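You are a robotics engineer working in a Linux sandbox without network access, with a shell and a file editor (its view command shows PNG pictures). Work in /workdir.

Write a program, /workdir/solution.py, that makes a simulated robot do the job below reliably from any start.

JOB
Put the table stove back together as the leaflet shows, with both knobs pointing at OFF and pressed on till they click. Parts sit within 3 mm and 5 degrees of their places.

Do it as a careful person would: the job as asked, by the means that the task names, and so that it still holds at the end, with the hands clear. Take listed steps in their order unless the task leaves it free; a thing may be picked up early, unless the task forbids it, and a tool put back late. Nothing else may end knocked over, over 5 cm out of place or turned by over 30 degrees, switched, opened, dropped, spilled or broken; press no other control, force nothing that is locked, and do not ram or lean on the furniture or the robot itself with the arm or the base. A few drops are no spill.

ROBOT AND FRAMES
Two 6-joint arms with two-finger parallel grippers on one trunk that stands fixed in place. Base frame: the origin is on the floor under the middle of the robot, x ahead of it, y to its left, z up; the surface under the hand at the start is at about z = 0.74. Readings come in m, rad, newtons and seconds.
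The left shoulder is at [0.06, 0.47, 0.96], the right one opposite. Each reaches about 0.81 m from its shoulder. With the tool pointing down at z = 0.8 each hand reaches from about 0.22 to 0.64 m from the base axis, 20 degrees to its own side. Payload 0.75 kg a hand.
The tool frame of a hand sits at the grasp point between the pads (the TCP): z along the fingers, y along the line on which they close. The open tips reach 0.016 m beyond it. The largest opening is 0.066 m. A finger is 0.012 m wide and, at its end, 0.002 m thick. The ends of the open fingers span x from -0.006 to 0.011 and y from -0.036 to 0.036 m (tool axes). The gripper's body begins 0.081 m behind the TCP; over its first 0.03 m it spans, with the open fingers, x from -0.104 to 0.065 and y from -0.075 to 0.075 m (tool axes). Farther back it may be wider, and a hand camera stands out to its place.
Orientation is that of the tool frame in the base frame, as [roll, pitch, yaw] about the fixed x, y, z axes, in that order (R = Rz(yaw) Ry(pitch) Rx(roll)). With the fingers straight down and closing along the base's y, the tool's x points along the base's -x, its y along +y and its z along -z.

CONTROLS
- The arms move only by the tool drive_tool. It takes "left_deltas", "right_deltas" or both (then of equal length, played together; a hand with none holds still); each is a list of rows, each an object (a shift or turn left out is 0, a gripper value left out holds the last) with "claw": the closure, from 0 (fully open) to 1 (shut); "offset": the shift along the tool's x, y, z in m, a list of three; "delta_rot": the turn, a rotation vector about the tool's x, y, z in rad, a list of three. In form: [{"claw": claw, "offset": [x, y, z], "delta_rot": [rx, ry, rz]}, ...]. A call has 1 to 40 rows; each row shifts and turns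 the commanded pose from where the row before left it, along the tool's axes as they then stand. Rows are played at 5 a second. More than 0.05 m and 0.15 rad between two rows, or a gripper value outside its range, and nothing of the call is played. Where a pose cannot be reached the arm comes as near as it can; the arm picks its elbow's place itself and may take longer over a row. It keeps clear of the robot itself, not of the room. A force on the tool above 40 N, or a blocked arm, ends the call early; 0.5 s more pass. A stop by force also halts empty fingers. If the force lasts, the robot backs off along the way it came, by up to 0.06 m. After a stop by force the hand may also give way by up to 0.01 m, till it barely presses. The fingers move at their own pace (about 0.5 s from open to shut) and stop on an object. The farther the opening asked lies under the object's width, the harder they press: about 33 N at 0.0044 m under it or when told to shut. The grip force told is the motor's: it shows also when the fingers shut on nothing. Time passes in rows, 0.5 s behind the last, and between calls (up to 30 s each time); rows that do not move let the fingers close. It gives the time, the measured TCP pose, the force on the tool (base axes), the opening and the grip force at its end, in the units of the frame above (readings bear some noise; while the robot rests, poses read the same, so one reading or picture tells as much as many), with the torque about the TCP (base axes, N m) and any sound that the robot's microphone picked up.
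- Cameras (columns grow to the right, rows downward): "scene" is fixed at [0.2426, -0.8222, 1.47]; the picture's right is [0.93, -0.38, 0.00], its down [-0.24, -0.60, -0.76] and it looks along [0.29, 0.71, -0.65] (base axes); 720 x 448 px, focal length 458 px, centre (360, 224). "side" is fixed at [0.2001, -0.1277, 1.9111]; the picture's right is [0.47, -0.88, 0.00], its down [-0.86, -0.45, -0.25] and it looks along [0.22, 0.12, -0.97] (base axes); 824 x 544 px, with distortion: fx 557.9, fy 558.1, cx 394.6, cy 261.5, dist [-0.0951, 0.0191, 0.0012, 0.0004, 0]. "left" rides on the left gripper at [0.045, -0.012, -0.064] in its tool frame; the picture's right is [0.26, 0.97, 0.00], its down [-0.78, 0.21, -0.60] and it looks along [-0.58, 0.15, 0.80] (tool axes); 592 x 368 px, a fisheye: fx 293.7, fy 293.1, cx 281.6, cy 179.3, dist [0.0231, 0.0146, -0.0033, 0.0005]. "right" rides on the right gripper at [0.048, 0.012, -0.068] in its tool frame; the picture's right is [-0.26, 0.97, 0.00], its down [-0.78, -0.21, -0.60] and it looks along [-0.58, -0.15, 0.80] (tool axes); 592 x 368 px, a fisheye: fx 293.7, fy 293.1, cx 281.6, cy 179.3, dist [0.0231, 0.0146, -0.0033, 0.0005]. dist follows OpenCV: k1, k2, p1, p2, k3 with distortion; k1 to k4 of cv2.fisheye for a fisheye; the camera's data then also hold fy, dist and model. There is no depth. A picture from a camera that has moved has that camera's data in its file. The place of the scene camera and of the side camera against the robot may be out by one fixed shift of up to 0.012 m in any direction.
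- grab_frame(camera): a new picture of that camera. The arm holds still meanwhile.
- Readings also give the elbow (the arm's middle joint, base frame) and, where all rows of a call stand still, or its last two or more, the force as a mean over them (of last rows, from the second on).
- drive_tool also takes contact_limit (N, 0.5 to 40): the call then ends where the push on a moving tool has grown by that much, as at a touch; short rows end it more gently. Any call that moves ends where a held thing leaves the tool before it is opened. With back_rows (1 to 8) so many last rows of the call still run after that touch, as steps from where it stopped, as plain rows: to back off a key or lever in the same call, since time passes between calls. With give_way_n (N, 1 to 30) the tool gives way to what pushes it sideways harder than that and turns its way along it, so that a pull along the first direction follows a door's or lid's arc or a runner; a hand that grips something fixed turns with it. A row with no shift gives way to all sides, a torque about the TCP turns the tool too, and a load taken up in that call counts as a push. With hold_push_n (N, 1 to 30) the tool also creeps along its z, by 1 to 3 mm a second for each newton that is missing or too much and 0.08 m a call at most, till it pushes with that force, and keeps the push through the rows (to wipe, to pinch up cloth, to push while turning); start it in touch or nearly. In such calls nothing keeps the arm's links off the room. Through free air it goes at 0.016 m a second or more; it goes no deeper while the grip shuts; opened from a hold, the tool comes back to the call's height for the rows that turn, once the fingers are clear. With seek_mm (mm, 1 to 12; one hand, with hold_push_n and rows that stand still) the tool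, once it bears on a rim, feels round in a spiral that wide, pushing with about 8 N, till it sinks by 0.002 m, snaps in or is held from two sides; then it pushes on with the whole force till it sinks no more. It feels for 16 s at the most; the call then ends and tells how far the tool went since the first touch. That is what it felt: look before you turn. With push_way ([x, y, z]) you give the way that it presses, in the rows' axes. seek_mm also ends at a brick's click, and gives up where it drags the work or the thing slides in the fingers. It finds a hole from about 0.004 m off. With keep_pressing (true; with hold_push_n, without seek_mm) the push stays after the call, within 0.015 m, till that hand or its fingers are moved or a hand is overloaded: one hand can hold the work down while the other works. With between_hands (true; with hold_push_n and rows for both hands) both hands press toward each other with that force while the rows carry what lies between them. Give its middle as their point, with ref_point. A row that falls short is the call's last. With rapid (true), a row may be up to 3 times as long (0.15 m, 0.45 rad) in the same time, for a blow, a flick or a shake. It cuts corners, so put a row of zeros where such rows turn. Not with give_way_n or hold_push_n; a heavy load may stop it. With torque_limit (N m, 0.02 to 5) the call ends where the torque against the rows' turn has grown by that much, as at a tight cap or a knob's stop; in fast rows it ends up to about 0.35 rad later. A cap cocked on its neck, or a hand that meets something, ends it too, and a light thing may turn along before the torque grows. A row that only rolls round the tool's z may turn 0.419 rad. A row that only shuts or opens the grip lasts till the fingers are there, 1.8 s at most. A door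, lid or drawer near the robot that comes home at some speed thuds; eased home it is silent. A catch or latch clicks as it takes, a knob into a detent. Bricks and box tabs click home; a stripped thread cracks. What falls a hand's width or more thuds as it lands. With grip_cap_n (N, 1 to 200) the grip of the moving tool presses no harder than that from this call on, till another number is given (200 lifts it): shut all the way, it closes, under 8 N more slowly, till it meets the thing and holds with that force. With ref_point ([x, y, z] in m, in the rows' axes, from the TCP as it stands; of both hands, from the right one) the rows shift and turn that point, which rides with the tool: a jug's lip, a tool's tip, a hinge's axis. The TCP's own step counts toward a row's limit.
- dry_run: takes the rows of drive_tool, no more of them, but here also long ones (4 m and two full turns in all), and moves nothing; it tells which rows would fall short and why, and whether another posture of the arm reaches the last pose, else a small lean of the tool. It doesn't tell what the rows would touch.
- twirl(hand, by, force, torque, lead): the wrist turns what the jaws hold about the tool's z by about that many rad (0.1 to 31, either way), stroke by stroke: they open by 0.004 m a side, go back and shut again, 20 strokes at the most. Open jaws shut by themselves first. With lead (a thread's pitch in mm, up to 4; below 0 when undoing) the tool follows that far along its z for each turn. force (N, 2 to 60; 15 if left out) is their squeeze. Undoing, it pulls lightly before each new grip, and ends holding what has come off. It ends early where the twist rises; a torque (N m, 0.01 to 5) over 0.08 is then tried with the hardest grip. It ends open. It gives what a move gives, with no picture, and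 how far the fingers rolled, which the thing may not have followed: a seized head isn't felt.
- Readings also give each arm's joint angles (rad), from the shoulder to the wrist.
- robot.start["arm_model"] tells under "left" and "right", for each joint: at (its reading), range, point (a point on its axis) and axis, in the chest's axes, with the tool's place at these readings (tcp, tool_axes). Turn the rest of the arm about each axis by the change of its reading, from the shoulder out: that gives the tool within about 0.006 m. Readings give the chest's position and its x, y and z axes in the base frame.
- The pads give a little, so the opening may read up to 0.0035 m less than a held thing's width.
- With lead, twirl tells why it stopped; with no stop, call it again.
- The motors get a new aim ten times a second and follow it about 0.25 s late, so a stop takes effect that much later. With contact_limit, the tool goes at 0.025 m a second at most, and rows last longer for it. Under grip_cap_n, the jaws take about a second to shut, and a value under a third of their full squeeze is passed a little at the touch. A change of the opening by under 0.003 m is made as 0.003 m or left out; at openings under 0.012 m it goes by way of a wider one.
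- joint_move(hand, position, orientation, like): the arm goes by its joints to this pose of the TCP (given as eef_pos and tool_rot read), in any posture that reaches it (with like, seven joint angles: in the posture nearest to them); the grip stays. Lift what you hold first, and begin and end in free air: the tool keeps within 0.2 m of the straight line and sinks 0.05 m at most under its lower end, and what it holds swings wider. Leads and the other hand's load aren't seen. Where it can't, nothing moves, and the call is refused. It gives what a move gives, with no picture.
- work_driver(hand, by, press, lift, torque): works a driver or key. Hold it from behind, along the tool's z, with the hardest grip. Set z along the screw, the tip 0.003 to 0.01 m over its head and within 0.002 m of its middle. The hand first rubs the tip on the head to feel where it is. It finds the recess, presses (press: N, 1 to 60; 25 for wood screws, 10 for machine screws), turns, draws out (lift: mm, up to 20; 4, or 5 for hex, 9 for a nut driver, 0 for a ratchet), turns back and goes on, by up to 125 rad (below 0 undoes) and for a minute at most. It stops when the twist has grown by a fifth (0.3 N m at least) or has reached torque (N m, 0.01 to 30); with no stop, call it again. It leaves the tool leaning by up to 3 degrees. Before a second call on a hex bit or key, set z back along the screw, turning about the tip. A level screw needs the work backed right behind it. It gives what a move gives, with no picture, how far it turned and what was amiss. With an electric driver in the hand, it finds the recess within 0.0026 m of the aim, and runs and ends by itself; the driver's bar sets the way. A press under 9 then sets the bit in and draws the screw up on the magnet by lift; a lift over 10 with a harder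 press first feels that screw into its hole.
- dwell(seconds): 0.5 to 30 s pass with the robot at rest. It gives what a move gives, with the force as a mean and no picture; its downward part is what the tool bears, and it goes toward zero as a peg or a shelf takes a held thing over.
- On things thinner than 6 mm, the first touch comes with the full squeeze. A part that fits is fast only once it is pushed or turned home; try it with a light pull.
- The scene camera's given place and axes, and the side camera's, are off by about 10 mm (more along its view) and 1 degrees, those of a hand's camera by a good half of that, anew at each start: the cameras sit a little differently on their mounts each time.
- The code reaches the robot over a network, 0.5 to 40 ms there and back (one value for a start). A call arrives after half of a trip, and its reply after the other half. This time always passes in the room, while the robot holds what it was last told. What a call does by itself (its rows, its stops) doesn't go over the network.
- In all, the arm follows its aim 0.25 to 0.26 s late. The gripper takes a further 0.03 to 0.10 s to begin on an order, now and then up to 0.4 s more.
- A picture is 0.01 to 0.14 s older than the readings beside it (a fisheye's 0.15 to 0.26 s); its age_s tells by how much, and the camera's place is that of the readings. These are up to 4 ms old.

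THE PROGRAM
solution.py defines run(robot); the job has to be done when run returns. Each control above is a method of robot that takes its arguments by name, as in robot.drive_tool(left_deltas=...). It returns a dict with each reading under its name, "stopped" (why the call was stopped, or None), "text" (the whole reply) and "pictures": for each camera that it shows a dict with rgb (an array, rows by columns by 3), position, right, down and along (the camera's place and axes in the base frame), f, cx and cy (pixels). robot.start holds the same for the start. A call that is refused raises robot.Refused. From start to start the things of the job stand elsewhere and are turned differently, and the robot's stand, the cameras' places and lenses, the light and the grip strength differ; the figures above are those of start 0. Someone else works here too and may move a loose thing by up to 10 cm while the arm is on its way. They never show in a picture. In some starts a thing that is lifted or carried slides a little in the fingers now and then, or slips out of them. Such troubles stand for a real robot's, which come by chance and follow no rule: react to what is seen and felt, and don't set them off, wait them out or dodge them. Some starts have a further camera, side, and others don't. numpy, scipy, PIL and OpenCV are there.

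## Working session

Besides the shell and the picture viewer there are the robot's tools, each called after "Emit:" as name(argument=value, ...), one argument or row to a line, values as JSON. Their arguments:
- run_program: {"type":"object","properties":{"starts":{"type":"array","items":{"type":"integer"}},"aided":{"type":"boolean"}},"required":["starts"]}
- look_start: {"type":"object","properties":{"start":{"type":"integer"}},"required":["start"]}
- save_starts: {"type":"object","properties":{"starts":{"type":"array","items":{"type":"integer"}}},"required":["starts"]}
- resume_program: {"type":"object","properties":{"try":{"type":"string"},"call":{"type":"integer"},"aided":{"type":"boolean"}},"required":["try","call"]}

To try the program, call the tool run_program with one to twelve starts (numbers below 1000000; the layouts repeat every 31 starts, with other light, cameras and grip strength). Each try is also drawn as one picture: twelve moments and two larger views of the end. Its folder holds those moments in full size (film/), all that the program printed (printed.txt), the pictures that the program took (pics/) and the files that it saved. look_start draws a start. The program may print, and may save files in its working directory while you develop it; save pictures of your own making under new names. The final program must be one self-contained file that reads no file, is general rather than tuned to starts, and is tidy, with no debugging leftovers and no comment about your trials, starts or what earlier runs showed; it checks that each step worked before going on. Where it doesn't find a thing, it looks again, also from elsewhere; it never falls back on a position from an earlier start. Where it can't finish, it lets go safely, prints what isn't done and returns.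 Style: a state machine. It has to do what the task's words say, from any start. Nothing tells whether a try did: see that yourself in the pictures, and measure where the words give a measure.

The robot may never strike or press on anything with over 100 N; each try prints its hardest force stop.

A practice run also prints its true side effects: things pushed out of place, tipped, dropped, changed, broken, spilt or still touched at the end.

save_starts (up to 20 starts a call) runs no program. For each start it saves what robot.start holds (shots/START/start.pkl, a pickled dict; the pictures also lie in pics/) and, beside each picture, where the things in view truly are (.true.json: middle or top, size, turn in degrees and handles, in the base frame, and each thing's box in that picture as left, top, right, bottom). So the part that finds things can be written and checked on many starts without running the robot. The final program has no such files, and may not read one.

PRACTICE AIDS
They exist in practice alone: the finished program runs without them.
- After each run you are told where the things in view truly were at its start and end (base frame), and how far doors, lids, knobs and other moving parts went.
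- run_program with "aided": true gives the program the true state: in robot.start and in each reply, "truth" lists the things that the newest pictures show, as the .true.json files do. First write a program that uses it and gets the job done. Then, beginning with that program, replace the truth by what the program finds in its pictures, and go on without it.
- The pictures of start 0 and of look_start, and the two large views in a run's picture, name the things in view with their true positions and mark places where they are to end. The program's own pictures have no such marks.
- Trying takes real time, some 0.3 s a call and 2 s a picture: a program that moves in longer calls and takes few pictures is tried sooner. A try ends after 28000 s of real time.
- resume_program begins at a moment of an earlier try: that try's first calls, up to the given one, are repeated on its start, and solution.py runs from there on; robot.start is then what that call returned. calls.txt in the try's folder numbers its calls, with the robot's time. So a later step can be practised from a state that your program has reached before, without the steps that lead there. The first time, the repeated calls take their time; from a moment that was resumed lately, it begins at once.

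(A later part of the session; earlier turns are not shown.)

```bash
cd /workdir/dev; cat p8_job.py
```

```text
# ---------------------------------------------------------------------------
# The job, as a state machine: each state is a method that returns the next
# ---------------------------------------------------------------------------

# Looks: the aim in the stove's frame (mm) on the left side, heading and lean (degrees), distance (mm)
CALIBRATION_LOOKS = [(-60, 60, -20, 0, 300), (-45, 80, -60, 20, 240), (-35, 80, 5, 30, 220), (-20, 110, -95, 25, 320),
                     (-110, 60, -10, 15, 340)]
SURVEY_LOOKS = [(-195, 50, -30, 5, 250), (-200, 170, 10, 0, 250), (-200, 290, -10, 0, 270), (-140, 420, 0, 0, 320),
                (70, 420, 0, 10, 310)]
STOVE_LOOKS = [(10, 120, -30, 15, 230), (-80, 45, -30, 15, 210)]
SLACK = np.array([0.9, 0.9, 1.5, 25, 25, 30]) * 0.001
NO_LOAD = np.zeros((0, 3))
MOST_TRIES = 8


class Hindered(Exception):
    """A move could not be made."""


class Job:
    def __init__(self, robot):
        self.robot, self.room = robot, Room()
        self.arms = [Arm(robot, name) for name in SHOULDERS]
        self.part = self.plan = self.arm = None
        self.held = self.taken_at = self.target = None
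        self.stove_doubted = self.stove_checked = False
        self.troubles = self.inspections = 0

    def run(self):
        state = self.calibrate
        while state:
            note(state.__name__, self.part)  #dbg
            try:
                state = state()
            except (Hindered, self.robot.Refused) as trouble:
                print(f'{self.part or "looking"}: {trouble}')
                note('  TROUBLE', trouble)  #dbg
                self.troubles += 1
                if state == self.finish or self.troubles > 40:
                    return
                state = self.let_down if state == self.put_back else self.recover

    # -- Moving and looking

    def travel(self, arm, target):
        """Takes a hand to the target through free air, with the other hand at its home."""
        other = self.arms[1 - self.arms.index(arm)]
        if target is not arm.home and norm(other.tool[:3, 3] - other.home[:3, 3]) > 0.03:
            self.travel(other, other.home)
        holding = arm is self.arm and self.held is not None
        route = self.room.route(arm, target, apply(inverse(self.held), self.part.kind.hull) if holding else NO_LOAD)
        if route is None:
            raise Hindered('no clear way')
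        for joints in route:
            if abs(joints - arm.joints).max() > 0.04 and not arm.sweep(joints):
                raise Hindered(arm.reply['stopped'])
        self.glide(arm, target)

    @staticmethod
    def glide(arm, target, pace=0.012):
        if not arm.glide(target, pace):
            raise Hindered(arm.reply['stopped'] or 'out of reach')

    def look_at(self, arm, aim, heading, lean, distance):
        """A view of a point, or None where the arm cannot get one."""
        tool = self.room.gaze(arm, aim, heading, lean, distance)
        if tool is None:
            return None
        self.travel(arm, tool)
        return arm.look()

    def look_round(self, arm, looks, height):
        side = 1 if arm.name == 'left' else -1
        for x, y, heading, lean, distance in looks:
            aim = apply(self.room.stove, [x * MM, side * y * MM, height - STOVE_Z])
            view = self.look_at(arm, aim, side * heading * DEG, lean * DEG, distance * MM)
            if view:
                yield view

    def nearest_arm(self, point):
        return min(self.arms, key=lambda arm: norm(point - SHOULDERS[arm.name]))

    def stove_shape(self):
        return stove_shape([part.side for part in self.room.parts if part.kind is BOWL and part.seated])

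    def covers(self):
        return [(part.kind.shape, part.place) for part in self.room.parts if part.seated and part.kind is not BOWL]

    def offset_in(self, view, near):
        """By how much the view shows the stove, near a point, away from where it is known to be."""
        stove = self.room.stove
        view.covers += self.covers()
        found = fit([view], self.stove_shape(), stove, 0.0013, 0.004)
        offset = apply(found.place @ inverse(stove), near) - near
        note(f'  stove q{found.quality:.2f}/{found.met}', offset * 1000); keep(view, None, found.place, 'stove')  #dbg
        self.stove_doubted = found.quality < 0.6 or norm(offset) > 0.003
        return offset if found.quality > 0.55 else np.zeros(3)

    def adopt(self, fits, wanted):
        """Gives the best of the fits (kind, fit) to those of the wanted parts that have no place yet."""
        for kind, found in sorted(fits, key=lambda pair: -pair[1].score):
            part = next((part for part in wanted if part.kind is kind and part.place is None), None)
            if part is None or found.score < 0.53 + 0.06 * sum(norm(found.place[:3, 3] - spot) < 0.02 for spot, _ in part.failures):
                continue
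            rivals = [other for other in self.room.parts if overlap(kind, found.place, other)]
            if all(not other.seated and other not in wanted and other.score < found.score + 0.03 for other in rivals):
                for other in rivals:
                    other.place = None
                part.place, part.score = found.place, found.score
                note_fit(self, part, found, 'adopt')  #dbg
        for left, right in zip(self.room.parts[::2], self.room.parts[1::2]):
            if left.kind is right.kind and not left.seated and not right.seated:
                aside = [0 if part.place is None else apply(inverse(self.room.stove), part.place[:3, 3])[1] for part in (left, right)]
                if aside[0] < aside[1]:
                    left.place, right.place, left.score, right.score = right.place, left.place, right.score, left.score

    def holds(self):
        low, high = self.part.kind.widths
        return low < self.arm.opening < high

    def look_at_load(self):
        """Measures how the part sits in the fingers, and gives the view."""
        kind, view, tool = self.part.kind, self.arm.look(), self.arm.tool
        if not self.holds():
            raise Hindered('it slipped out')
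        found = fit_in_hand(view, kind, tool, self.held)
        note(f'  load w {self.arm.opening*1000:.1f} q{found.quality:.2f}/{found.met}', difference(inverse(self.held) @ pose(kind.middle), inverse(tool) @ found.place @ pose(kind.middle))[:5] * 1000, true_of(self, view, kind, found.place)); keep(view, kind, found.place, 'load')  #dbg
        if found.quality > 0.5:
            self.held = inverse(found.place) @ tool
        view.covers = [(kind.shape, tool @ inverse(self.held))]
        return view

    def lift_height(self):
        return 0.095 if self.part.kind is BOWL else 0.035

    # -- States

    def calibrate(self):
        """Finds the stove, and from pictures of it how far arms and cameras are from their readings."""
        shape, seen = stove_shape(), []

        def sight(arm, view, reach, turn):
            found = search_stove(view, shape, self.room.stove, reach, turn)
            note('  stove', arm.name, f'{found.quality:.2f}/{found.met}', quiet=True)  #dbg
            if found.quality > 0.6 and found.met > 60:
                seen.append((arm, view.joints, inverse(view.camera) @ found.place, found.information))
                self.room.stove = calibrate(self.arms, seen, found.place if len(seen) == 1 else self.room.stove)

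        views = {arm: [arm.view_of(self.robot.start)] for arm in self.arms}
        for arm in self.arms:
            arm.find_mount(views[arm])
            sight(arm, views[arm][0], 0.2, 15 * DEG)
        for arm in self.arms:
            for k, look in enumerate(CALIBRATION_LOOKS):
                arm.grip(0.033 if k in (0, 2) else FULL_OPENING)
                for view in self.look_round(arm, [look], STOVE_Z if seen else STOVE_Z + 0.08):
                    views[arm].append(view)
                    arm.find_mount(views[arm]) if k in (0, 4) else None
                    sight(arm, view, *((0.05, 7 * DEG) if seen else (0.2, 15 * DEG)))
        if min(sum(sighting[0] is arm for sighting in seen) for arm in self.arms) < 2:
            print('the stove was not found')
            return self.finish
        self.room.stove_known = True
        return self.survey

    def survey(self):
        """Finds the loose parts."""
        views = [view for arm in reversed(self.arms) for view in self.look_round(arm, SURVEY_LOOKS, BOARD_Z)]
        stove, parts = self.room.stove, self.room.parts
        kinds = list({part.kind: None for part in parts})
        self.adopt([(kind, found) for kind in kinds for found in sightings(views, kind, stove, stove[:3, 3], 0.6)], parts)
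        return self.choose

    def check_stove(self):
        """Finds the stove anew with a free hand's camera, in case it has been moved."""
        holding, shape, old = self.held is not None, self.stove_shape(), self.room.stove
        arm = next(arm for arm in self.arms if (arm is self.arm) != holding)
        arm.grip(FULL_OPENING)
        views = list(self.look_round(arm, CALIBRATION_LOOKS[2:], STOVE_Z))
        for view in views:
            view.covers = self.covers()
        guesses = [old] + [search_stove(view, shape, old, 0.11, 15 * DEG).place for view in views]
        stove = level_stove(views, shape, guesses)
        note('  stove now', difference(old, stove) * 1000)  #dbg
        self.stove_doubted, self.stove_checked = False, True
        if abs(apply(inverse(old) @ stove, STOVE_CORNERS) - STOVE_CORNERS).max() > 0.0025:
            self.room.move_stove(stove)
            self.plan.goal = stove @ inverse(old) @ self.plan.goal
            if not holding:
                self.part.place, self.part.seated = None, False
        return self.carry if holding else self.choose

    def choose(self):
        """Takes up the first step of the leaflet that is not done."""
        self.part = next((part for part in self.room.parts if not (part.seated and part.centred)), None)
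        if self.part is None:
            return self.inspect if self.inspections < 3 else self.finish
        self.part.tries += 1
        if self.part.seated:
            self.part.centred = self.part.tries > MOST_TRIES
            return self.check_bowl
        if self.part.tries > MOST_TRIES:
            return self.finish
        return self.find if self.part.place is None else self.approach

    def find(self):
        """Looks for the part: first where it was last seen, then all over the table."""
        part, stove = self.part, self.room.stove
        own = next(arm for arm in self.arms if arm.name == part.side)

        def looks():
            if part.last_seen is not None:
                arm = self.nearest_arm(part.last_seen)
                arm.grip(FULL_OPENING)
                x, y, _ = part.last_seen - SHOULDERS[arm.name]
                for turn in (-35, 35):
                    yield self.look_at(arm, ground(stove, part.last_seen), math.atan2(y, x) + turn * DEG, 10 * DEG, 0.25)
            for arm in sorted(self.arms, key=lambda arm: arm is not own):
                arm.grip(FULL_OPENING)
                yield from self.look_round(arm, SURVEY_LOOKS, BOARD_Z)
                yield from self.look_round(arm, STOVE_LOOKS, STOVE_Z)

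        views = []
        for view in filter(None, looks()):
            views.append(view)
            if len(views) >= 2:
                fits = sightings(views[-2:], part.kind, stove, stove[:3, 3], 0.6)
                fits.append(best_fit(views[-2:], part.kind.shape, [part.seat(stove)], 0.006, 0.002, (-0.002, 0.002)))
                self.adopt([(part.kind, found) for found in fits], [part])
                if part.place is not None:
                    part.seated = part.sits(stove) and (part.clicked or part.kind is not KNOB)
                    return self.choose if part.seated else self.approach
        return self.choose

    def approach(self):
        """Brings a hand before the part and looks at it from there, till plan and picture agree."""
        part, near = self.part, None
        if part.kind is BOWL and norm((part.place - part.seat(self.room.stove))[:3, 3]) < 0.025:
            return self.slide_bowl
        for _ in range(4):
            part.last_seen = apply(part.place, part.kind.middle)
            self.plan = plan = self.room.plan(self.arms, part, near)
            if plan is None:
                note('  NO PLAN')  #dbg
                break
            arm, tool = plan.arm, plan.start @ plan.take
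            note(f'  plan {arm.name} cost {plan.cost:.2f} lean {tilt_of(-tool)/DEG:.0f}>{tilt_of(-plan.goal@plan.give)/DEG:.0f} final {plan.final}')  #dbg
            if near is not None and arm is self.arm and (abs(difference(near, tool)) < [0.02] * 3 + [0.3] * 3).all():
                return self.take
            self.arm, near = arm, tool
            arm.grip(part.kind.opening)
            before = tool @ pose([0, 0, -0.035])
            self.travel(arm, shifted(before, max(apply(part.place, part.kind.hull)[:, 2].max() + 0.038 - before[2, 3], 0.012) * UP))
            found = closer_fit([arm.look()], part.kind, self.room.stove, part.place)
            note_fit(self, part, found, 'pre')  #dbg
            if found.score < 0.42:
                part.failures.append((part.place[:3, 3], tool))
                break
            part.place = found.place
        part.place = None
        return self.choose

    def take(self):
        """Closes the fingers on the part and lifts it."""
        part, plan, arm = self.part, self.plan, self.arm
        tool = plan.start @ plan.take
        part.failures.append((part.place[:3, 3], tool))
        self.glide(arm, tool @ BACK)
        arm.settle(tool @ BACK, PAD, 1.4 * SLACK, 4)
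        self.glide(arm, tool, 0.005)
        if norm(arm.miss(tool, PAD, arm.joints)[:3]) > 0.008:
            raise Hindered('the fingers met something')
        arm.settle(tool, PAD, 1.3 * SLACK, 5)
        miss = arm.miss(tool, PAD, arm.joints)[:3] * 1000  #dbg
        arm.grip(0)
        note(f'  closed {arm.opening*1000:.1f} {arm.squeeze:.0f}', miss)  #dbg
        if not self.holds():
            raise Hindered('the grip missed')
        part.failures.pop()
        step = difference(plan.take @ pose(PAD), inverse(plan.start) @ arm.tool @ pose(PAD))
        self.held = plan.hold if part.kind is BOWL else nudged(plan.hold @ pose(PAD), step * [1, 0, 1, 0, 1, 0]) @ pose(-PAD)
        self.taken_at, self.stove_checked, arm.sounds = arm.tool, False, ''
        if part.kind is KNOB and part.sits(self.room.stove):
            return self.press
        part.place, part.clicked = None, False
        self.glide(arm, shifted(arm.tool, 0.012 * UP), 0.003)
        self.glide(arm, shifted(arm.tool, self.lift_height() * UP), 0.008)
        self.look_at_load()
        return self.carry

    def carry(self):
        """Carries the part to above its goal, and measures part and goal in one picture."""
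        kind, plan, arm = self.part.kind, self.plan, self.arm
        tool = plan.goal @ (plan.give if kind is BOWL else self.held)
        lowest = apply(tool @ inverse(self.held), kind.hull)[:, 2].min()
        self.travel(arm, shifted(tool, (plan.mouth + 0.018 - lowest) * UP))
        self.target = shifted(plan.goal, self.offset_in(self.look_at_load(), plan.goal[:3, 3]))
        if self.stove_doubted and not self.stove_checked:
            return self.check_stove
        return self.lay_bowl if kind is BOWL else self.set_down

    def lay_bowl(self):
        """Lands the far edge of the hanging bowl behind the well, and lowers the near edge."""
        arm = self.arm
        tool = self.target @ self.plan.give
        hanging, pads = tool @ inverse(self.held), apply(tool, PAD)
        level = pose(pads, swing(hanging[:3, 2], UP)) @ pose(-pads) @ hanging
        onward = unit((level[:3, 3] - pads) * [1, 1, 0])
        far, goal = BOWL.radius * onward - BOWL.seat * UP, self.target[:3, 3] - 0.002 * onward
        landing = shifted(tool, goal + far - apply(hanging @ inverse(level), level[:3, 3] + far))
        ending = shifted(tool, goal - level[:3, 3] + 0.018 * UP)
        self.glide(arm, shifted(landing, 0.008 * UP), 0.008)
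        arm.settle(shifted(landing, 0.008 * UP), PAD, 2 * SLACK, 3)
        self.glide(arm, landing, 0.004)
        self.glide(arm, ending, 0.005)
        arm.settle(ending, PAD, 2 * SLACK, 2)
        note('  end miss', arm.miss(ending, PAD, arm.joints)[:3] * 1000, f'w {arm.opening*1000:.1f}', 'far', self.room.stove[:3, :3].T @ onward)  #dbg
        self.part.place, self.held = self.target, None
        o = f'  release F {arm.force}'  #dbg
        arm.grip(0.026)
        o += f' {arm.force}'  #dbg
        self.glide(arm, shifted(arm.tool, 0.002 * UP - 0.014 * onward), 0.003)
        note(o, arm.force)  #dbg
        return self.withdraw

    def set_down(self):
        """Lowers the part to its goal; where it stands on a rim, feels for the hole."""
        kind, plan, arm = self.part.kind, self.plan, self.arm
        tool, foot = self.target @ self.held, inverse(self.held)[:3, 3]
        over = shifted(tool, (plan.mouth + 0.003 - plan.goal[2, 3]) * UP)
        self.glide(arm, over, 0.005)
        arm.settle(over, foot, SLACK)
        o = f'  down {arm.miss(over, foot, arm.joints)[:3]*1000}'  #dbg

        def height():
            return -arm.miss(tool, foot, arm.joints)[2]

        stalls = 0
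        while height() > 0.0025 and stalls < 2:
            before = height()
            self.glide(arm, shifted(tool, max(before - 0.005, 0.0005) * UP), 0.002)
            stalls = stalls + 1 if before - height() < 0.001 else 0
            m = arm.miss(tool, foot, arm.joints) * -1000; o += f' ({m[0]:.1f},{m[1]:.1f},{m[2]:.1f})F{arm.force[2]:.0f}'  #dbg
        note(o)  #dbg
        standing = 0.008 if kind is KNOB else 0.0045
        if height() > standing and plan.final and kind is not SUPPORT:
            arm.seek(8)
            note('  sought', arm.miss(tool, foot, arm.joints)[:3] * -1000, arm.force)  #dbg
        if not self.holds():
            raise Hindered('it slipped out')
        if height() > standing:
            self.glide(arm, shifted(arm.tool, 0.015 * UP), 0.004)
            self.part.tries += 1
            return self.carry if self.part.tries % 4 else self.put_back
        if kind is KNOB and plan.final:
            return self.press
        arm.settle(shifted(tool, (max(height(), 0) + 0.0005) * UP), foot, SLACK * [1, 1, 1.3, 1, 1, 1], 6)
        note('  rest', arm.miss(tool, foot, arm.joints)[:3] * -1000)  #dbg
        return self.let_go

    def press(self):
        """Presses the knob on till it clicks."""
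        arm, strain = self.arm, 0
        while not ('snap' in arm.sounds or 'click' in arm.sounds) and strain < 0.045 and arm.force[2] < 31:
            before = arm.tool
            self.glide(arm, shifted(before, -0.004 * UP), 0.003)
            strain += max(0.004 - (before[2, 3] - arm.tool[2, 3]), 0.001)
        self.part.clicked = 'snap' in arm.sounds or 'click' in arm.sounds
        note('  press', arm.force, f'{strain * 1000:.0f}', self.part.clicked)  #dbg
        self.glide(arm, shifted(arm.tool, strain * UP), 0.004)
        return self.let_go

    def let_go(self):
        self.part.place, self.held = self.arm.tool @ inverse(self.held), None
        self.arm.grip(self.part.kind.opening)
        return self.withdraw

    def withdraw(self):
        """Draws the hand back, and sees whether the part sits in its place."""
        part, stove, arm = self.part, self.room.stove, self.arm
        part.last_seen = part.place[:3, 3]
        self.glide(arm, shifted(arm.tool @ pose([0, 0, -0.012]), 0.008 * UP), 0.004)
        self.glide(arm, shifted(arm.tool @ pose([0, 0, -0.025]), 0.012 * UP), 0.008)
        arm.grip(FULL_OPENING)
        view = arm.look()
        guesses = [part.place, pose(part.seat(stove)[:3, 3], self.plan.goal[:3, :3])][:1 + self.plan.final]
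        found = best_fit([view], part.kind.shape, guesses, 0.006, 0.0015, (-0.002, 0.002), 0.003, 0.05)
        view.covers = [(part.kind.shape, found.place)] * (part.kind is not BOWL)
        part.seated = part.kind is BOWL
        found.place = shifted(found.place, -self.offset_in(view, part.last_seen))
        note_after(self, view, found)  #dbg
        part.place, part.score = found.place if found.score > 0.42 else None, found.score
        strict = part.kind is SUPPORT and part.tries < 3
        part.seated = part.sits(stove, 0.0023 if strict else 0.0045) and (part.clicked or part.kind is not KNOB)
        if part.kind is BOWL and not part.seated:
            part.place = None
        return self.check_stove if self.stove_doubted else self.choose

    def slide_bowl(self):
        """Presses on the raised side of a bowl that is wedged in its well, and slides it home."""
        part, seat = self.part, self.part.seat(self.room.stove)
        self.arm = arm = self.nearest_arm(seat[:3, 3])
        flange = 0.070 * unit((part.place - seat)[:3, 3] * [1, 1, 0]) + BOWL.height * UP
        end = seat[:3, 3] + flange
        tools = pokes(arm, end)
        tool = tools[self.room.hand_cost(arm, tools, part).argmin()]
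        start = shifted(tool, part.place[:3, 3] + swing(UP, part.place[:3, 2]) @ flange - end)
        note('  slide', (part.place - seat)[:3, 3] * 1000, (start - tool)[:3, 3] * 1000, f'lean {tilt_of(-tool)/DEG:.0f}')  #dbg
        arm.grip(0)
        self.travel(arm, shifted(start, 0.03 * UP))
        self.glide(arm, shifted(start, 0.004 * UP), 0.006)
        arm.settle(shifted(start, 0.004 * UP), PAD, 2 * SLACK, 3)
        self.glide(arm, shifted(start, -0.005 * UP), 0.002)
        note('  slid', arm.miss(start, PAD, arm.joints)[:3] * -1000, arm.force)  #dbg
        self.glide(arm, shifted(tool, -0.002 * UP), 0.002)
        note('  slid', arm.miss(tool, PAD, arm.joints)[:3] * -1000, arm.force)  #dbg
        self.glide(arm, shifted(arm.tool, 0.03 * UP), 0.006)
        part.place, part.last_seen = None, end - flange
        return self.choose

    def check_bowl(self):
        """The bowl has play in its well: sees whether it has to be pushed to the middle."""
        part, stove = self.part, self.room.stove
        jet = part.seat(stove)[:3, 3] - BOWL.seat * UP
        self.arm = arm = self.nearest_arm(jet)
        arm.grip(FULL_OPENING)
        x, y, _ = jet - SHOULDERS[arm.name]
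        views = (self.look_at(arm, jet, math.atan2(y, x) + turn * DEG, 20 * DEG, 0.17) for turn in (0, 35, -35))
        offsets = (bowl_offset(view, part, stove) for view in views if view)
        offset = next((offset for offset in offsets if offset is not None), None)
        if offset is not None and norm(offset) > 0.0021 and len(part.pushes) < MOST_TRIES:
            push = self.room.push(arm, part, offset)
            if push:
                part.pushes.append(push)
                return self.push_bowl
        if offset is None or norm(offset) > 0.003:
            print(f'the {part} may lie off the middle of its well')
        part.centred = True
        return self.choose

    def push_bowl(self):
        """Pushes the bowl from inside with the shut fingers: farther where a push fell short, less where it overshot."""
        part, arm = self.part, self.arm
        seat, (way, tool) = part.seat(self.room.stove), part.pushes[-1]
        aim = 0.0008 * sum(first @ second for (first, _), (second, _) in zip(part.pushes, part.pushes[1:])) - 0.0009
        arm.grip(0)
        self.travel(arm, shifted(tool, 0.03 * UP - 0.012 * way))
        self.glide(arm, shifted(tool, -0.012 * way), 0.008)
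        arm.settle(shifted(tool, -0.009 * way), PAD, 2 * SLACK, 3)
        o = f'  pushing {aim * 1000:.1f}'  #dbg
        for step in range(8):
            short = aim - driven_to(arm.tool, seat, way)
            o += f' {driven_to(arm.tool, seat, way) * 1000:.1f}'  #dbg
            if short < 0.0011:
                break
            self.glide(arm, shifted(tool, (aim - 0.35 * min(short, 0.009) + 0.0004 * step) * way), 0.002)
        note(o, arm.miss(tool, PAD, arm.joints)[:3] * -1000)  #dbg
        self.glide(arm, shifted(arm.tool, -0.015 * way), 0.005)
        self.glide(arm, shifted(arm.tool, 0.03 * UP), 0.008)
        return self.check_bowl

    def recover(self):
        """After a hindered move or a lost grip: frees the hand, and has the part looked for anew."""
        if self.held is not None and self.holds():
            return self.put_back
        if self.held is not None:
            self.part.last_seen, self.held = apply(self.arm.tool, PAD), None
        for arm in self.arms:
            if arm.tool[2, 3] < 0.9:
                arm.grip(max(arm.opening, self.part.kind.opening if self.part else 0))
                arm.glide(shifted(arm.tool @ pose([0, 0, -0.02]), 0.03 * UP), 0.008)
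        if self.part is None:
            return self.survey if self.room.stove_known else self.calibrate
        if not self.part.seated:
            self.part.place = None
        return self.choose

    def put_back(self):
        """Takes the part back to where it came from."""
        self.glide(self.arm, shifted(self.arm.tool, 0.02 * UP), 0.005)
        self.travel(self.arm, shifted(self.taken_at, self.lift_height() * UP))
        return self.let_down

    def let_down(self):
        """Lowers the part till it is borne, and opens the fingers."""
        arm = self.arm
        for _ in range(60):
            before = arm.tool
            if not arm.glide(shifted(before, -0.006 * UP), 0.004) or arm.force[2] > 9 or before[2, 3] < TABLE_Z + 0.02:
                break
        self.part.last_seen, self.held = apply(arm.tool, PAD), None
        return self.recover

    def inspect(self):
        """Looks the stove over, and has whatever is no longer in its place done again."""
        self.inspections += 1
        for arm in self.arms:
            arm.grip(FULL_OPENING)
            views = list(self.look_round(arm, STOVE_LOOKS, STOVE_Z))
            for part in self.room.parts[4:]:
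                shown = seeing(views, part.kind, part.place) if part.side == arm.name else []
                if shown:
                    found = best_fit(shown, part.kind.shape, [part.place], 0.004, 0.002, shift=0.003, turn=0.04)
                    note_fit(self, part, found, 'inspect')  #dbg
                    part.place = found.place if found.score > 0.4 else None
                    if not part.sits(self.room.stove, 0.006):
                        part.seated, part.place = False, None
        return self.finish if all(part.seated for part in self.room.parts) else self.choose

    def finish(self):
        """Takes the hands away and tells what is not done."""
        for part in self.room.parts:
            if not part.seated:
                print(f'not done: the {part} is not in its place')
        for arm in self.arms:
            self.travel(arm, arm.home)


def run(robot):
    Job(robot).run()
```

```bash
cd /workdir/dev; cat p5_arm.py p7_find.py hooks.py
```

```text
# ---------------------------------------------------------------------------
# The arms
# ---------------------------------------------------------------------------

SHOULDERS = {'left': np.array([0.06, 0.47, 0.96]), 'right': np.array([0.06, -0.47, 0.96])}
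UPPER_ARM, FOREARM, HAND = np.array([0.06, 0.0, 0.3]), 0.3, 0.1997
FULL_OPENING = 0.066
JOINT_LOW = np.array([-2.9, -1.7, 0.3, -2.9, 0.12, -2.9])
JOINT_HIGH = np.array([2.9, 1.21, 2.7, 2.9, 2.1, 2.9])
# Friction: the idle way of a joint's command when it reverses, and the least jump that the joint makes.
JOINT_PLAY = np.array([9, 21, 9, 1, 0, 6]) * 0.001
JOINT_JUMP = np.array([2.5, 4, 6, 7, 7, 9]) * 0.001
# Joint zeros, shift and tilt of the arm's foot, shift and turn of the hand: how far each may be out.
ERROR_SIZES = np.array([0.025, 0.02, 0.02, 0.05, 0.04, 0.05] + [0.006] * 3 + [0.007] * 2 + [0.001] * 3 + [0.003] * 3)


def forward(joints):
    """The tool's pose, from the shoulder."""
    upper = rot_z(joints[0]) @ rot_y(joints[1])
    lower = upper @ rot_y(joints[2])
    axes = lower @ rot_z(joints[3]) @ rot_y(joints[4]) @ rot_z(joints[5])
    return pose(upper @ UPPER_ARM + FOREARM * lower[:, 2] + HAND * axes[:, 2], axes)


def backward(frames):
    """The joint angles for tool poses, from the shoulder. Out of reach, the elbow is straight."""
    axes = frames[..., :3, :3]
    x, y, z = np.moveaxis(frames[..., :3, 3] - HAND * axes[..., 2], -1, 0)
    upper, crook = norm(UPPER_ARM), math.atan2(UPPER_ARM[0], UPPER_ARM[2])
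    bend = np.arccos(np.clip((x * x + y * y + z * z - upper ** 2 - FOREARM ** 2) / (2 * upper * FOREARM), -1, 1))
    rise = np.arctan2(np.hypot(x, y), z) - np.arctan2(FOREARM * np.sin(bend), upper + FOREARM * np.cos(bend))
    turn, pitch = np.arctan2(y, x), rise + bend
    along = np.stack([np.cos(turn) * np.sin(pitch), np.sin(turn) * np.sin(pitch), np.cos(pitch)], -1)
    across = np.stack([-np.sin(turn), np.cos(turn), 0 * turn], -1)
    wrist = np.stack([np.cross(across, along), across, along], -2) @ axes
    return np.stack([turn, rise - crook, bend + crook, np.arctan2(wrist[..., 1, 2], wrist[..., 0, 2]),
                     np.arccos(np.clip(wrist[..., 2, 2], -1, 1)), np.arctan2(wrist[..., 2, 1], -wrist[..., 2, 0])], -1)


class Arm:
    """One arm. Its readings are corrected by the fitted errors, and its commands lead by the joints' friction."""

    def __init__(self, robot, name):
        self.robot, self.name, self.sounds = robot, name, ''
        self.set_errors(np.zeros(len(ERROR_SIZES)))
        self.read(robot.start)
        self.command = self.joints.copy()
        self.ways = np.zeros(6)
        self.home = pose([0.3, SHOULDERS[name][1], 1.03], tool_axes(0))
        camera = View(robot.start['pictures'][name], self.opening).camera
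        self.told_mount = self.mount = inverse(forward(self.joints)) @ shifted(camera, -SHOULDERS[name])

    def set_errors(self, errors):
        self.errors = errors
        self.foot = pose(SHOULDERS[self.name] + errors[6:9], rot([*errors[9:11], 0]))
        self.hand = nudged(np.eye(4), errors[11:])

    def tool_at(self, joints):
        return self.foot @ forward(joints + self.errors[:6]) @ self.hand

    def joints_for(self, tools):
        return backward(inverse(self.foot) @ tools @ inverse(self.hand)) - self.errors[:6]

    def freedom(self, tools):
        """How far the joints stay from their limits, from a straight elbow and from a straight wrist."""
        joints = self.joints_for(tools)
        return np.minimum(joints - JOINT_LOW - np.maximum(-self.errors[:6], 0), JOINT_HIGH - joints).min(-1)

    @property
    def tool(self):
        return self.tool_at(self.joints)

    def read(self, reply):
        axes = Rotation.from_euler('xyz', reply[self.name + '_tool_rot']).as_matrix()
        self.joints = backward(pose(np.array(reply[self.name + '_eef_pos']) - SHOULDERS[self.name], axes))
        self.opening = reply[self.name + '_grip_width']
        self.squeeze = reply[self.name + '_gripper_force']
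        self.force = np.array(reply[self.name + '_contact_force'])
        self.reply, self.sounds = reply, self.sounds + str(reply.get('heard') or '')

    def drive(self, rows, **options):
        self.read(self.robot.drive_tool(**{self.name + '_deltas': rows}, **options))
        if self.reply['stopped']:
            self.command, self.ways = self.joints.copy(), np.zeros(6)
        return not self.reply['stopped']

    def follow(self, path, **options):
        """Passes through the joint angles of the path, one a row. Tells whether the arm went unhindered."""
        expected, rows = self.joints.copy(), []
        for joints in path:
            moves = abs(joints - expected) > 0.6 * JOINT_JUMP
            ways = np.where(moves, np.sign(joints - expected), self.ways)
            command = self.command + moves * (joints - expected) + (ways - self.ways) * JOINT_PLAY / 2
            command = np.clip(command, JOINT_LOW - 0.07, JOINT_HIGH + 0.01)
            step = difference(forward(self.command), forward(command))
            pieces = int(max(norm(step[:3]) / 0.049, norm(step[3:]) / 0.149)) + 1
            rows += [{'offset': (rot(-step[3:] * k / pieces) @ step[:3] / pieces).tolist(),
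                      'delta_rot': (step[3:] / pieces).tolist()} for k in range(pieces)]
            self.command, self.ways, expected = command, ways, np.where(moves, joints, expected)
        rows.append({'offset': [0, 0, 0]})
        return all(self.drive(rows[first:first + 40], **options) for first in range(0, len(rows), 40))

    def sweep(self, joints, **options):
        """Goes to the joint angles by the joints, with a soft start and a soft end."""
        start = self.joints
        tools = [forward(start + share * (joints - start)) for share in np.linspace(0, 1, 9)]
        steps = np.array([difference(a, b) for a, b in zip(tools, tools[1:])])
        count = 2 + int(8 * max(np.linalg.norm(steps[:, :3], axis=1).max() / 0.028,
                                np.linalg.norm(steps[:, 3:], axis=1).max() / 0.09, abs(joints - start).max() / 0.8))
        shares = (1 - np.cos(np.linspace(0, math.pi, count + 1)[1:])) / 2
        return self.follow(start + shares[:, None] * (joints - start), **options)

    def glide(self, target, pace=0.012, **options):
        """Goes to the pose in a straight line."""
        start = self.tool
        step = difference(start, target)
        count = 1 + int(max(norm(step[:3]), norm(step[3:]) * 0.2) / pace)
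        tools = np.array([blend(start, target, (k + 1) / count) for k in range(count)])
        return self.freedom(tools).min() > -0.07 and self.follow(self.joints_for(tools), **options)

    def miss(self, target, point, joints):
        """How far a point of the tool lies from its target, and how far the tool is turned from it."""
        tool = self.tool_at(joints)
        return np.concatenate([apply(target, point) - apply(tool, point), rotvec(target[:3, :3] @ tool[:3, :3].T)])

    def settle(self, target, point, slack, tries=10):
        """Corrects the pose in free air, by the joints whose jumps suit best, till it is within the slack."""
        for _ in range(tries):
            miss = self.miss(target, point, self.joints) / slack
            if norm(miss) < 1:
                return True
            gains = np.stack([miss - self.miss(target, point, self.joints + 1e-4 * e) / slack for e in np.eye(6)], 1) / 1e-4
            scatter = ((gains * JOINT_JUMP * 0.4) ** 2).sum(0)
            best, choice = miss @ miss, None
            for used in np.array(list(itertools.product((0, 1), repeat=6))[1:], bool):
                turns = np.zeros(6)
                turns[used] = np.linalg.solve(gains[:, used].T @ gains[:, used] + 100 * np.eye(used.sum()), gains[:, used].T @ miss)
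                turns = np.sign(turns) * np.clip(abs(turns), JOINT_JUMP, 0.05)
                left = norm(miss - gains @ turns) ** 2 + scatter[used].sum()
                if left < best:
                    best, choice = left, turns
            if choice is None or not self.follow(self.joints + np.array([[0.6], [1]]) * choice):
                break
        return norm(self.miss(target, point, self.joints) / slack) < 2

    def seek(self, force):
        """Presses straight down, feeling round for the hole."""
        down = -self.tool[2, :3]
        self.drive([{'offset': [0, 0, 0]}] * 3, hold_push_n=force, seek_mm=4, push_way=down.tolist())
        self.command, self.ways = self.joints.copy(), np.zeros(6)

    def grip(self, opening, **options):
        return self.drive([{'claw': min(max(1 - opening / FULL_OPENING, 0.0), 1.0)}], **options)

    def look(self):
        """A picture of the hand's camera, taken at rest."""
        self.read(self.robot.dwell(seconds=0.5))
        return self.view_of(self.robot.grab_frame(camera=self.name))

    def view_of(self, reply):
        view = View(reply['pictures'][self.name], self.opening)
        view.joints = backward(shifted(view.camera, -SHOULDERS[self.name]) @ inverse(self.told_mount))
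        self.place_camera(view)
        return view

    def place_camera(self, view):
        view.camera = self.tool_at(view.joints) @ self.mount
        view.mask_fingers(self.mount)

    def find_mount(self, views):
        """Fits the camera's place on the hand to the fingers in the views."""
        for view in views:
            view.camera, view.clear = np.eye(4), view.field
        told = inverse(self.told_mount)
        places = grid(told, span(0.012, 0.0015), span(0.012, 0.0015), span(0.02, 0.002))
        scores = sum(view.scan(Fingers.outline(view, told), places, 2) for view in views[:3])
        fits = [fit(views, Fingers, place, 0.006, 0.007, (6, 4, 3, 2, 2), told) for place in peaks(places, scores, 4, 0.003)]
        best = max(fits, key=lambda found: found.met, default=Fit(told))
        self.mount = inverse(best.place)
        for view in views:
            self.place_camera(view)
        return best.quality > 0.6


# ---------------------------------------------------------------------------
# Finding the stove, and the arms' errors from pictures of it
# ---------------------------------------------------------------------------

def search_stove(view, shape, guess, reach, turn):
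    """The best fit of the stove within that reach and turn of a guess."""
    step = max(0.005, reach / 30)
    places = grid(guess, span(reach, step), span(reach, step), yaws=span(turn, 2.5 * DEG))
    outline = [column[::2] for column in shape.outline(view, guess)]
    starts = peaks(places, view.scan(outline, places, 4), 5, 0.012)
    fits = [fit([view], shape, place, 0.03, 0.07, (16, 12, 9, 7, 5, 3, 2, 2)) for place in starts]
    return max(fits, key=lambda found: found.met, default=Fit(guess))


def level_stove(views, shape, guesses):
    """The level stove, near one of the guesses, that suits the views best."""
    fits = [fit(views, shape, pose([*guess[:2, 3], STOVE_Z], rot_z(yaw_of(guess))), (0.01, 0.01, 0.0002),
                (0.0002, 0.0002, 0.03), (8, 6, 4, 3, 2)) for guess in guesses]
    best = max(fits, key=lambda found: found.met * (found.quality > 0.55))
    return best.place if best.quality > 0.55 else guesses[0]


def calibrate(arms, sightings, stove):
    """Sets the arms' errors so that all sightings (arm, joints, stove from the camera, its information)
    agree on one level stove, and gives that stove."""
    size = len(ERROR_SIZES)
    state = np.concatenate([arm.errors for arm in arms] + [stove[:2, 3], [yaw_of(stove)]])
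    stiffness = np.concatenate([1 / ERROR_SIZES ** 2 for _ in arms] + [np.zeros(3)])

    def adopt(values):
        for k, arm in enumerate(arms):
            arm.set_errors(values[k * size:(k + 1) * size])
        place = pose([*values[-3:-1], STOVE_Z], rot_z(values[-1]))
        return place, np.array([difference(place, arm.tool_at(joints) @ arm.mount @ seen)
                                for arm, joints, seen, _ in sightings])

    floor = np.diag([0.0004 ** 2] * 3 + [0.001 ** 2] * 3)
    weights = np.array([np.linalg.inv(0.5 * np.linalg.inv(sighting[3] + np.eye(6)) + floor) for sighting in sightings])
    trust = np.ones(len(sightings))
    for _ in range(5):
        misses = adopt(state)[1]
        gains = np.stack([adopt(state + 1e-6 * e)[1] - misses for e in np.eye(len(state))], -1) / 1e-6
        weighted = gains.swapaxes(1, 2) @ weights * trust[:, None, None]
        state = state - np.linalg.solve((weighted @ gains).sum(0) + np.diag(stiffness + 1e-6),
                                        (weighted @ misses[..., None]).sum(0)[:, 0] + stiffness * state)
        stove, misses = adopt(state)
        squares = np.einsum('ni,nij,nj->n', misses, weights, misses)
        trust = 1 / (1 + squares / 40)
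    return stove


# ---------------------------------------------------------------------------
# Finding the parts
# ---------------------------------------------------------------------------

def likely_places(views, shape, guesses, reach, step, rises=(0,)):
    """Places round the guesses, with their quick scores in the views."""
    places, scores = [], []
    for guess in guesses:
        places.append(grid(guess, span(reach, step), span(reach, step), rises))
        scores.append(np.zeros(len(places[-1])))
        for view in views:
            blur = min(max(round(0.6 * step * view.focal[0] / norm(guess[:3, 3] - view.camera[:3, 3])), 1.5), 4)
            outline = shape.outline(view, guess)
            outline = [column[::1 + len(column) // 70] for column in outline]
            scores[-1] += np.maximum(view.scan(outline, places[-1], blur), 0) * view.tint(shape, places[-1])
    return np.concatenate(places), np.concatenate(scores)


def best_fit(views, shape, guesses, reach, step, rises=(0,), shift=0.004, turn=0.08):
    """The best fit of the shape within that reach of one of the guesses."""
    places, scores = likely_places(views, shape, guesses, reach, step, rises)
    each = len(places) // len(guesses)
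    tops = sorted((first + scores[first:first + each].argmax() for first in range(0, len(places), each)),
                  key=lambda k: -scores[k])
    starts = list(places[tops[:3]]) + peaks(places, scores, 3, 2 * step)[1:]
    fits = [fit(views, shape, start, shift, turn, (7, 5, 4, 3, 2, 2)) for start in starts]
    for found in fits:
        found.score *= np.mean([view.tint(shape, found.place[None]) for view in views])
    return max(fits, key=lambda found: found.score)


def ground(stove, point):
    """The spot under a point, on the stove or else between table and board."""
    x, y, _ = apply(inverse(stove), point)
    return np.array([*point[:2], STOVE_Z if abs(x) < 0.13 and abs(y) < 0.235 else (TABLE_Z + BOARD_Z) / 2])


def seeing(views, kind, place):
    """The views that show most of a part at that place, the nearest first."""
    hull = apply(place, kind.hull)
    distances = [norm(view.camera[:3, 3] - place[:3, 3]) for view in views]
    return [views[k] for k in np.argsort(distances)
            if distances[k] < 0.42 and views[k].sees(views[k].project(hull)).mean() > 0.5][:3]


def sightings(views, kind, stove, centre, reach):
    """The fits of a kind of part within that reach of a centre, wherever the views may show one."""
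    tile, found = 0.06, []
    spots = [ground(stove, place[:3, 3]) for place in grid(pose(centre), span(reach, tile), span(reach, tile))]
    spots = [spot for spot in spots if min(norm((spot - shoulder)[:2]) for shoulder in SHOULDERS.values()) < 0.82
             and 0.18 < spot[0] and abs(apply(inverse(stove), spot)[1]) < 0.62]
    for view in views:
        guesses = [pose(spot) for spot in spots if seeing([view], kind, pose(spot))]
        seeds = peaks(*likely_places([view], kind.shape, guesses, tile / 2, 0.004), 3, 1.2 * kind.radius) if guesses else []
        for seed in seeds:
            if all(norm((seed[:3, 3] - other.place[:3, 3])[:2]) > 0.012 or other.score < 0.6 for other in found):
                postures, around = kind.postures(seed[:3, 3]), 0.021 if len(kind.tilts) > 1 else 0.009
                first = best_fit([view], kind.shape, postures, around, 0.003, turn=0.15)
                if first.score > 0.4:
                    found.append(closer_fit(seeing(views, kind, first.place) or [view], kind, stove, first.place))
    return found


def closer_fit(views, kind, stove, guess):
    """The best fit of a part close to a guess, resting in whichever way."""
    guesses = [guess] + kind.postures(ground(stove, apply(guess, kind.middle)))
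    return best_fit(views, kind.shape, guesses, 0.008, 0.002, (-0.003, 0.003), 0.005, 0.12)


def fit_in_hand(view, kind, tool, held):
    """The best fit of a held part, which may have slid down or swung since it was last seen."""
    expected, best, most = tool @ inverse(held), None, -math.inf
    loose = ((0, -5, 5), (0, -5, 5, -10, 10)) if kind is BOWL else ((0,), (0,))
    for slide, swung, droop, aside in itertools.product((0, 3, 6, 10), (0, -8, 8, -18, 18), *loose):
        turned = tool @ pose(PAD + [aside * MM, 0, 0], rot_x(droop * DEG) @ rot_y(swung * DEG)) @ pose(-PAD) @ inverse(held)
        found = fit([view], kind.shape, shifted(turned, -slide * MM * UP), 0.002 if kind is BOWL else (0.001, 0.001, 0.002),
                    0.035, (7, 5, 3, 2))
        step = difference(expected @ pose(kind.middle), found.place @ pose(kind.middle))
        worth = found.score - (5 if kind is BOWL else 10) * norm(step[:3]) - 0.25 * norm(step[3:5])
        if worth > most:
            best, most = found, worth
    return best


def bowl_offset(view, part, stove):
    """How far a bowl in its well is from the jet's axis, or None where the view does not show both."""
    def near(shape, place, rise, turn):
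        return max((fit([view], shape, start, (0.003, 0.003, rise), turn, (5, 4, 3, 2, 2))
                    for start in grid(place, span(0.002, 0.002), span(0.002, 0.002))), key=lambda found: found.met)

    bowl = near(BOWL.shape, part.seat(stove), 0.0015, 0.002)
    jet = near(jet_shape(part.side), pose(bowl.place[:3, 3] - BOWL.seat * UP), 1e-5, 1e-5)
    note(f'  bowl q{bowl.quality:.2f}/{bowl.met} jet q{jet.quality:.2f}/{jet.met}', (bowl.place[:3, 3] - jet.place[:3, 3])[:2] * 1000, (jet.place[:3, 3] + BOWL.seat * UP - part.seat(stove)[:3, 3]) * 1000, true_of(JOB[0], view, BOWL, part.seat(stove))); keep(view, BOWL, bowl.place, 'bowl')  #dbg
    if bowl.quality > 0.5 and jet.quality > 0.5 and jet.met > 7:
        return (bowl.place[:3, 3] - jet.place[:3, 3]) * [1, 1, 0]
    return None


def overlap(kind, place, other):
    """Whether a part of that kind at that place would stand where another part stands."""
    if other.place is None or other.seated and kind.family != other.kind.family:
        return False
    apart = norm((apply(place, kind.middle) - apply(other.place, other.kind.middle))[:2])
    if SUPPORT in (kind, other.kind) and min(kind.radius, other.kind.radius) < 0.04:
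        return False
    return apart < 0.7 * (kind.radius + other.kind.radius)


import pickle, time
np.set_printoptions(suppress=True, precision=1, linewidth=200)
LOG = dict(lines=[], pics=[], keeps=[]); JOB = []
NAMES = {'small cap': 'small burner cap', 'large cap': 'large burner cap', 'knob': 'stove knob'}
def note(*a, quiet=False):
    t = JOB[0].arms[0].reply['time'] if JOB else 0
    if JOB: t = max(x.reply['time'] for x in JOB[0].arms)
    LOG['lines'].append(f'{t:5.0f} p{len(LOG["pics"])-1} ' + ' '.join(str(x) for x in a))
def keep(view, kind, place, tag):
    LOG['keeps'].append(dict(pic=view.index, kind=getattr(kind, 'name', 'stove'), place=place, tag=tag, camera=view.camera))
def note_fit(job, part, found, tag):
    c = apply(inverse(job.room.stove) @ found.place, part.kind.middle) * 1000
    o = f'  {tag} {part} s{found.score:.2f} q{found.quality:.2f}/{found.met} at {c} tilt {tilt_of(found.place)/DEG:.0f}'
    if part.place is not None and tag != 'adopt': o += f' moved {(apply(found.place, part.kind.middle) - apply(part.place, part.kind.middle))*1000}'
    note(o); LOG['keeps'].append(dict(pic=len(LOG['pics'])-1, kind=part.kind.name, place=found.place, tag=tag))
def true_of(job, view, kind, near):
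    T = LOG['pics'][view.index]['truth']
    if not T: return ''
    st = [t for t in T if t['name'] == 'table stove']
    if st: LOG['true_stove'] = pose([*st[0]['centre'][:2], STOVE_Z], rot_z((st[0]['yaw'] + 90) * DEG))
    if 'true_stove' not in LOG: return ''
    S = LOG['true_stove']; c = apply(inverse(job.room.stove) @ near, kind.middle)
    ts = [t for t in T if t['name'] == NAMES.get(kind.name, kind.name)]
    if not ts: return ' TRUE none'
    t = min(ts, key=lambda t: norm(apply(inverse(S), t['centre']) - c))
    return f" TRUE {(apply(inverse(S), t['centre']) - c) * 1000} tilt {t['tilt']} yaw {wrap((t['yaw'] + 90) * DEG - yaw_of(S)) / DEG:.0f} z {(t['foot_top_z'][0] - STOVE_Z) * 1000:.0f}"
def note_after(job, view, found):
    k = job.part.kind; g = job.plan.goal; S = inverse(job.room.stove)
    off = (apply(S @ found.place, k.height * UP) - apply(S @ (job.part.seat(job.room.stove) if job.plan.final else g), k.height * UP)) * 1000
    note(f'  after q{found.quality:.2f}/{found.met} {off} tilt {tilt_of(found.place)/DEG:.1f} yaw {yaw_of(S @ found.place)/DEG:.1f}' + true_of(job, view, k, job.part.seat(job.room.stove) if job.plan.final else g))
    keep(view, k, found.place, 'after')
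_view_of = Arm.view_of
def view_of(self, reply):
    v = _view_of(self, reply); v.index = len(LOG['pics'])
    p = dict(reply['pictures'][self.name]); p['rgb'] = cv2.imencode('.png', p['rgb'])[1]
    LOG['pics'].append(dict(pic=p, arm=self.name, opening=self.opening, camera=v.camera, mount=self.mount, joints=v.joints, stove=JOB[0].room.stove if JOB else None, truth=reply.get('truth')))
    return v
Arm.view_of = view_of
_read = Arm.read
def read(self, reply):
    _read(self, reply)
    if reply.get('stopped') or reply.get('heard'): note('  !!', self.name, reply.get('stopped'), reply.get('heard'))
Arm.read = read
def run(robot):
    job = Job(robot); JOB.append(job); t0 = time.process_time()
    try:
        job.run()
    finally:
        LOG['stove'] = job.room.stove; LOG['arms'] = {a.name: (a.errors, a.mount, a.told_mount) for a in job.arms}
        LOG['parts'] = [(str(p), p.place, p.seated, p.tries) for p in job.room.parts]
        open('notes.txt', 'w').write('\n'.join(LOG['lines']) + '\n'); pickle.dump(LOG, open('log.pkl', 'wb'))
        print('tries', [p.tries for p in job.room.parts], f'cpu {time.process_time()-t0:.0f}')
```

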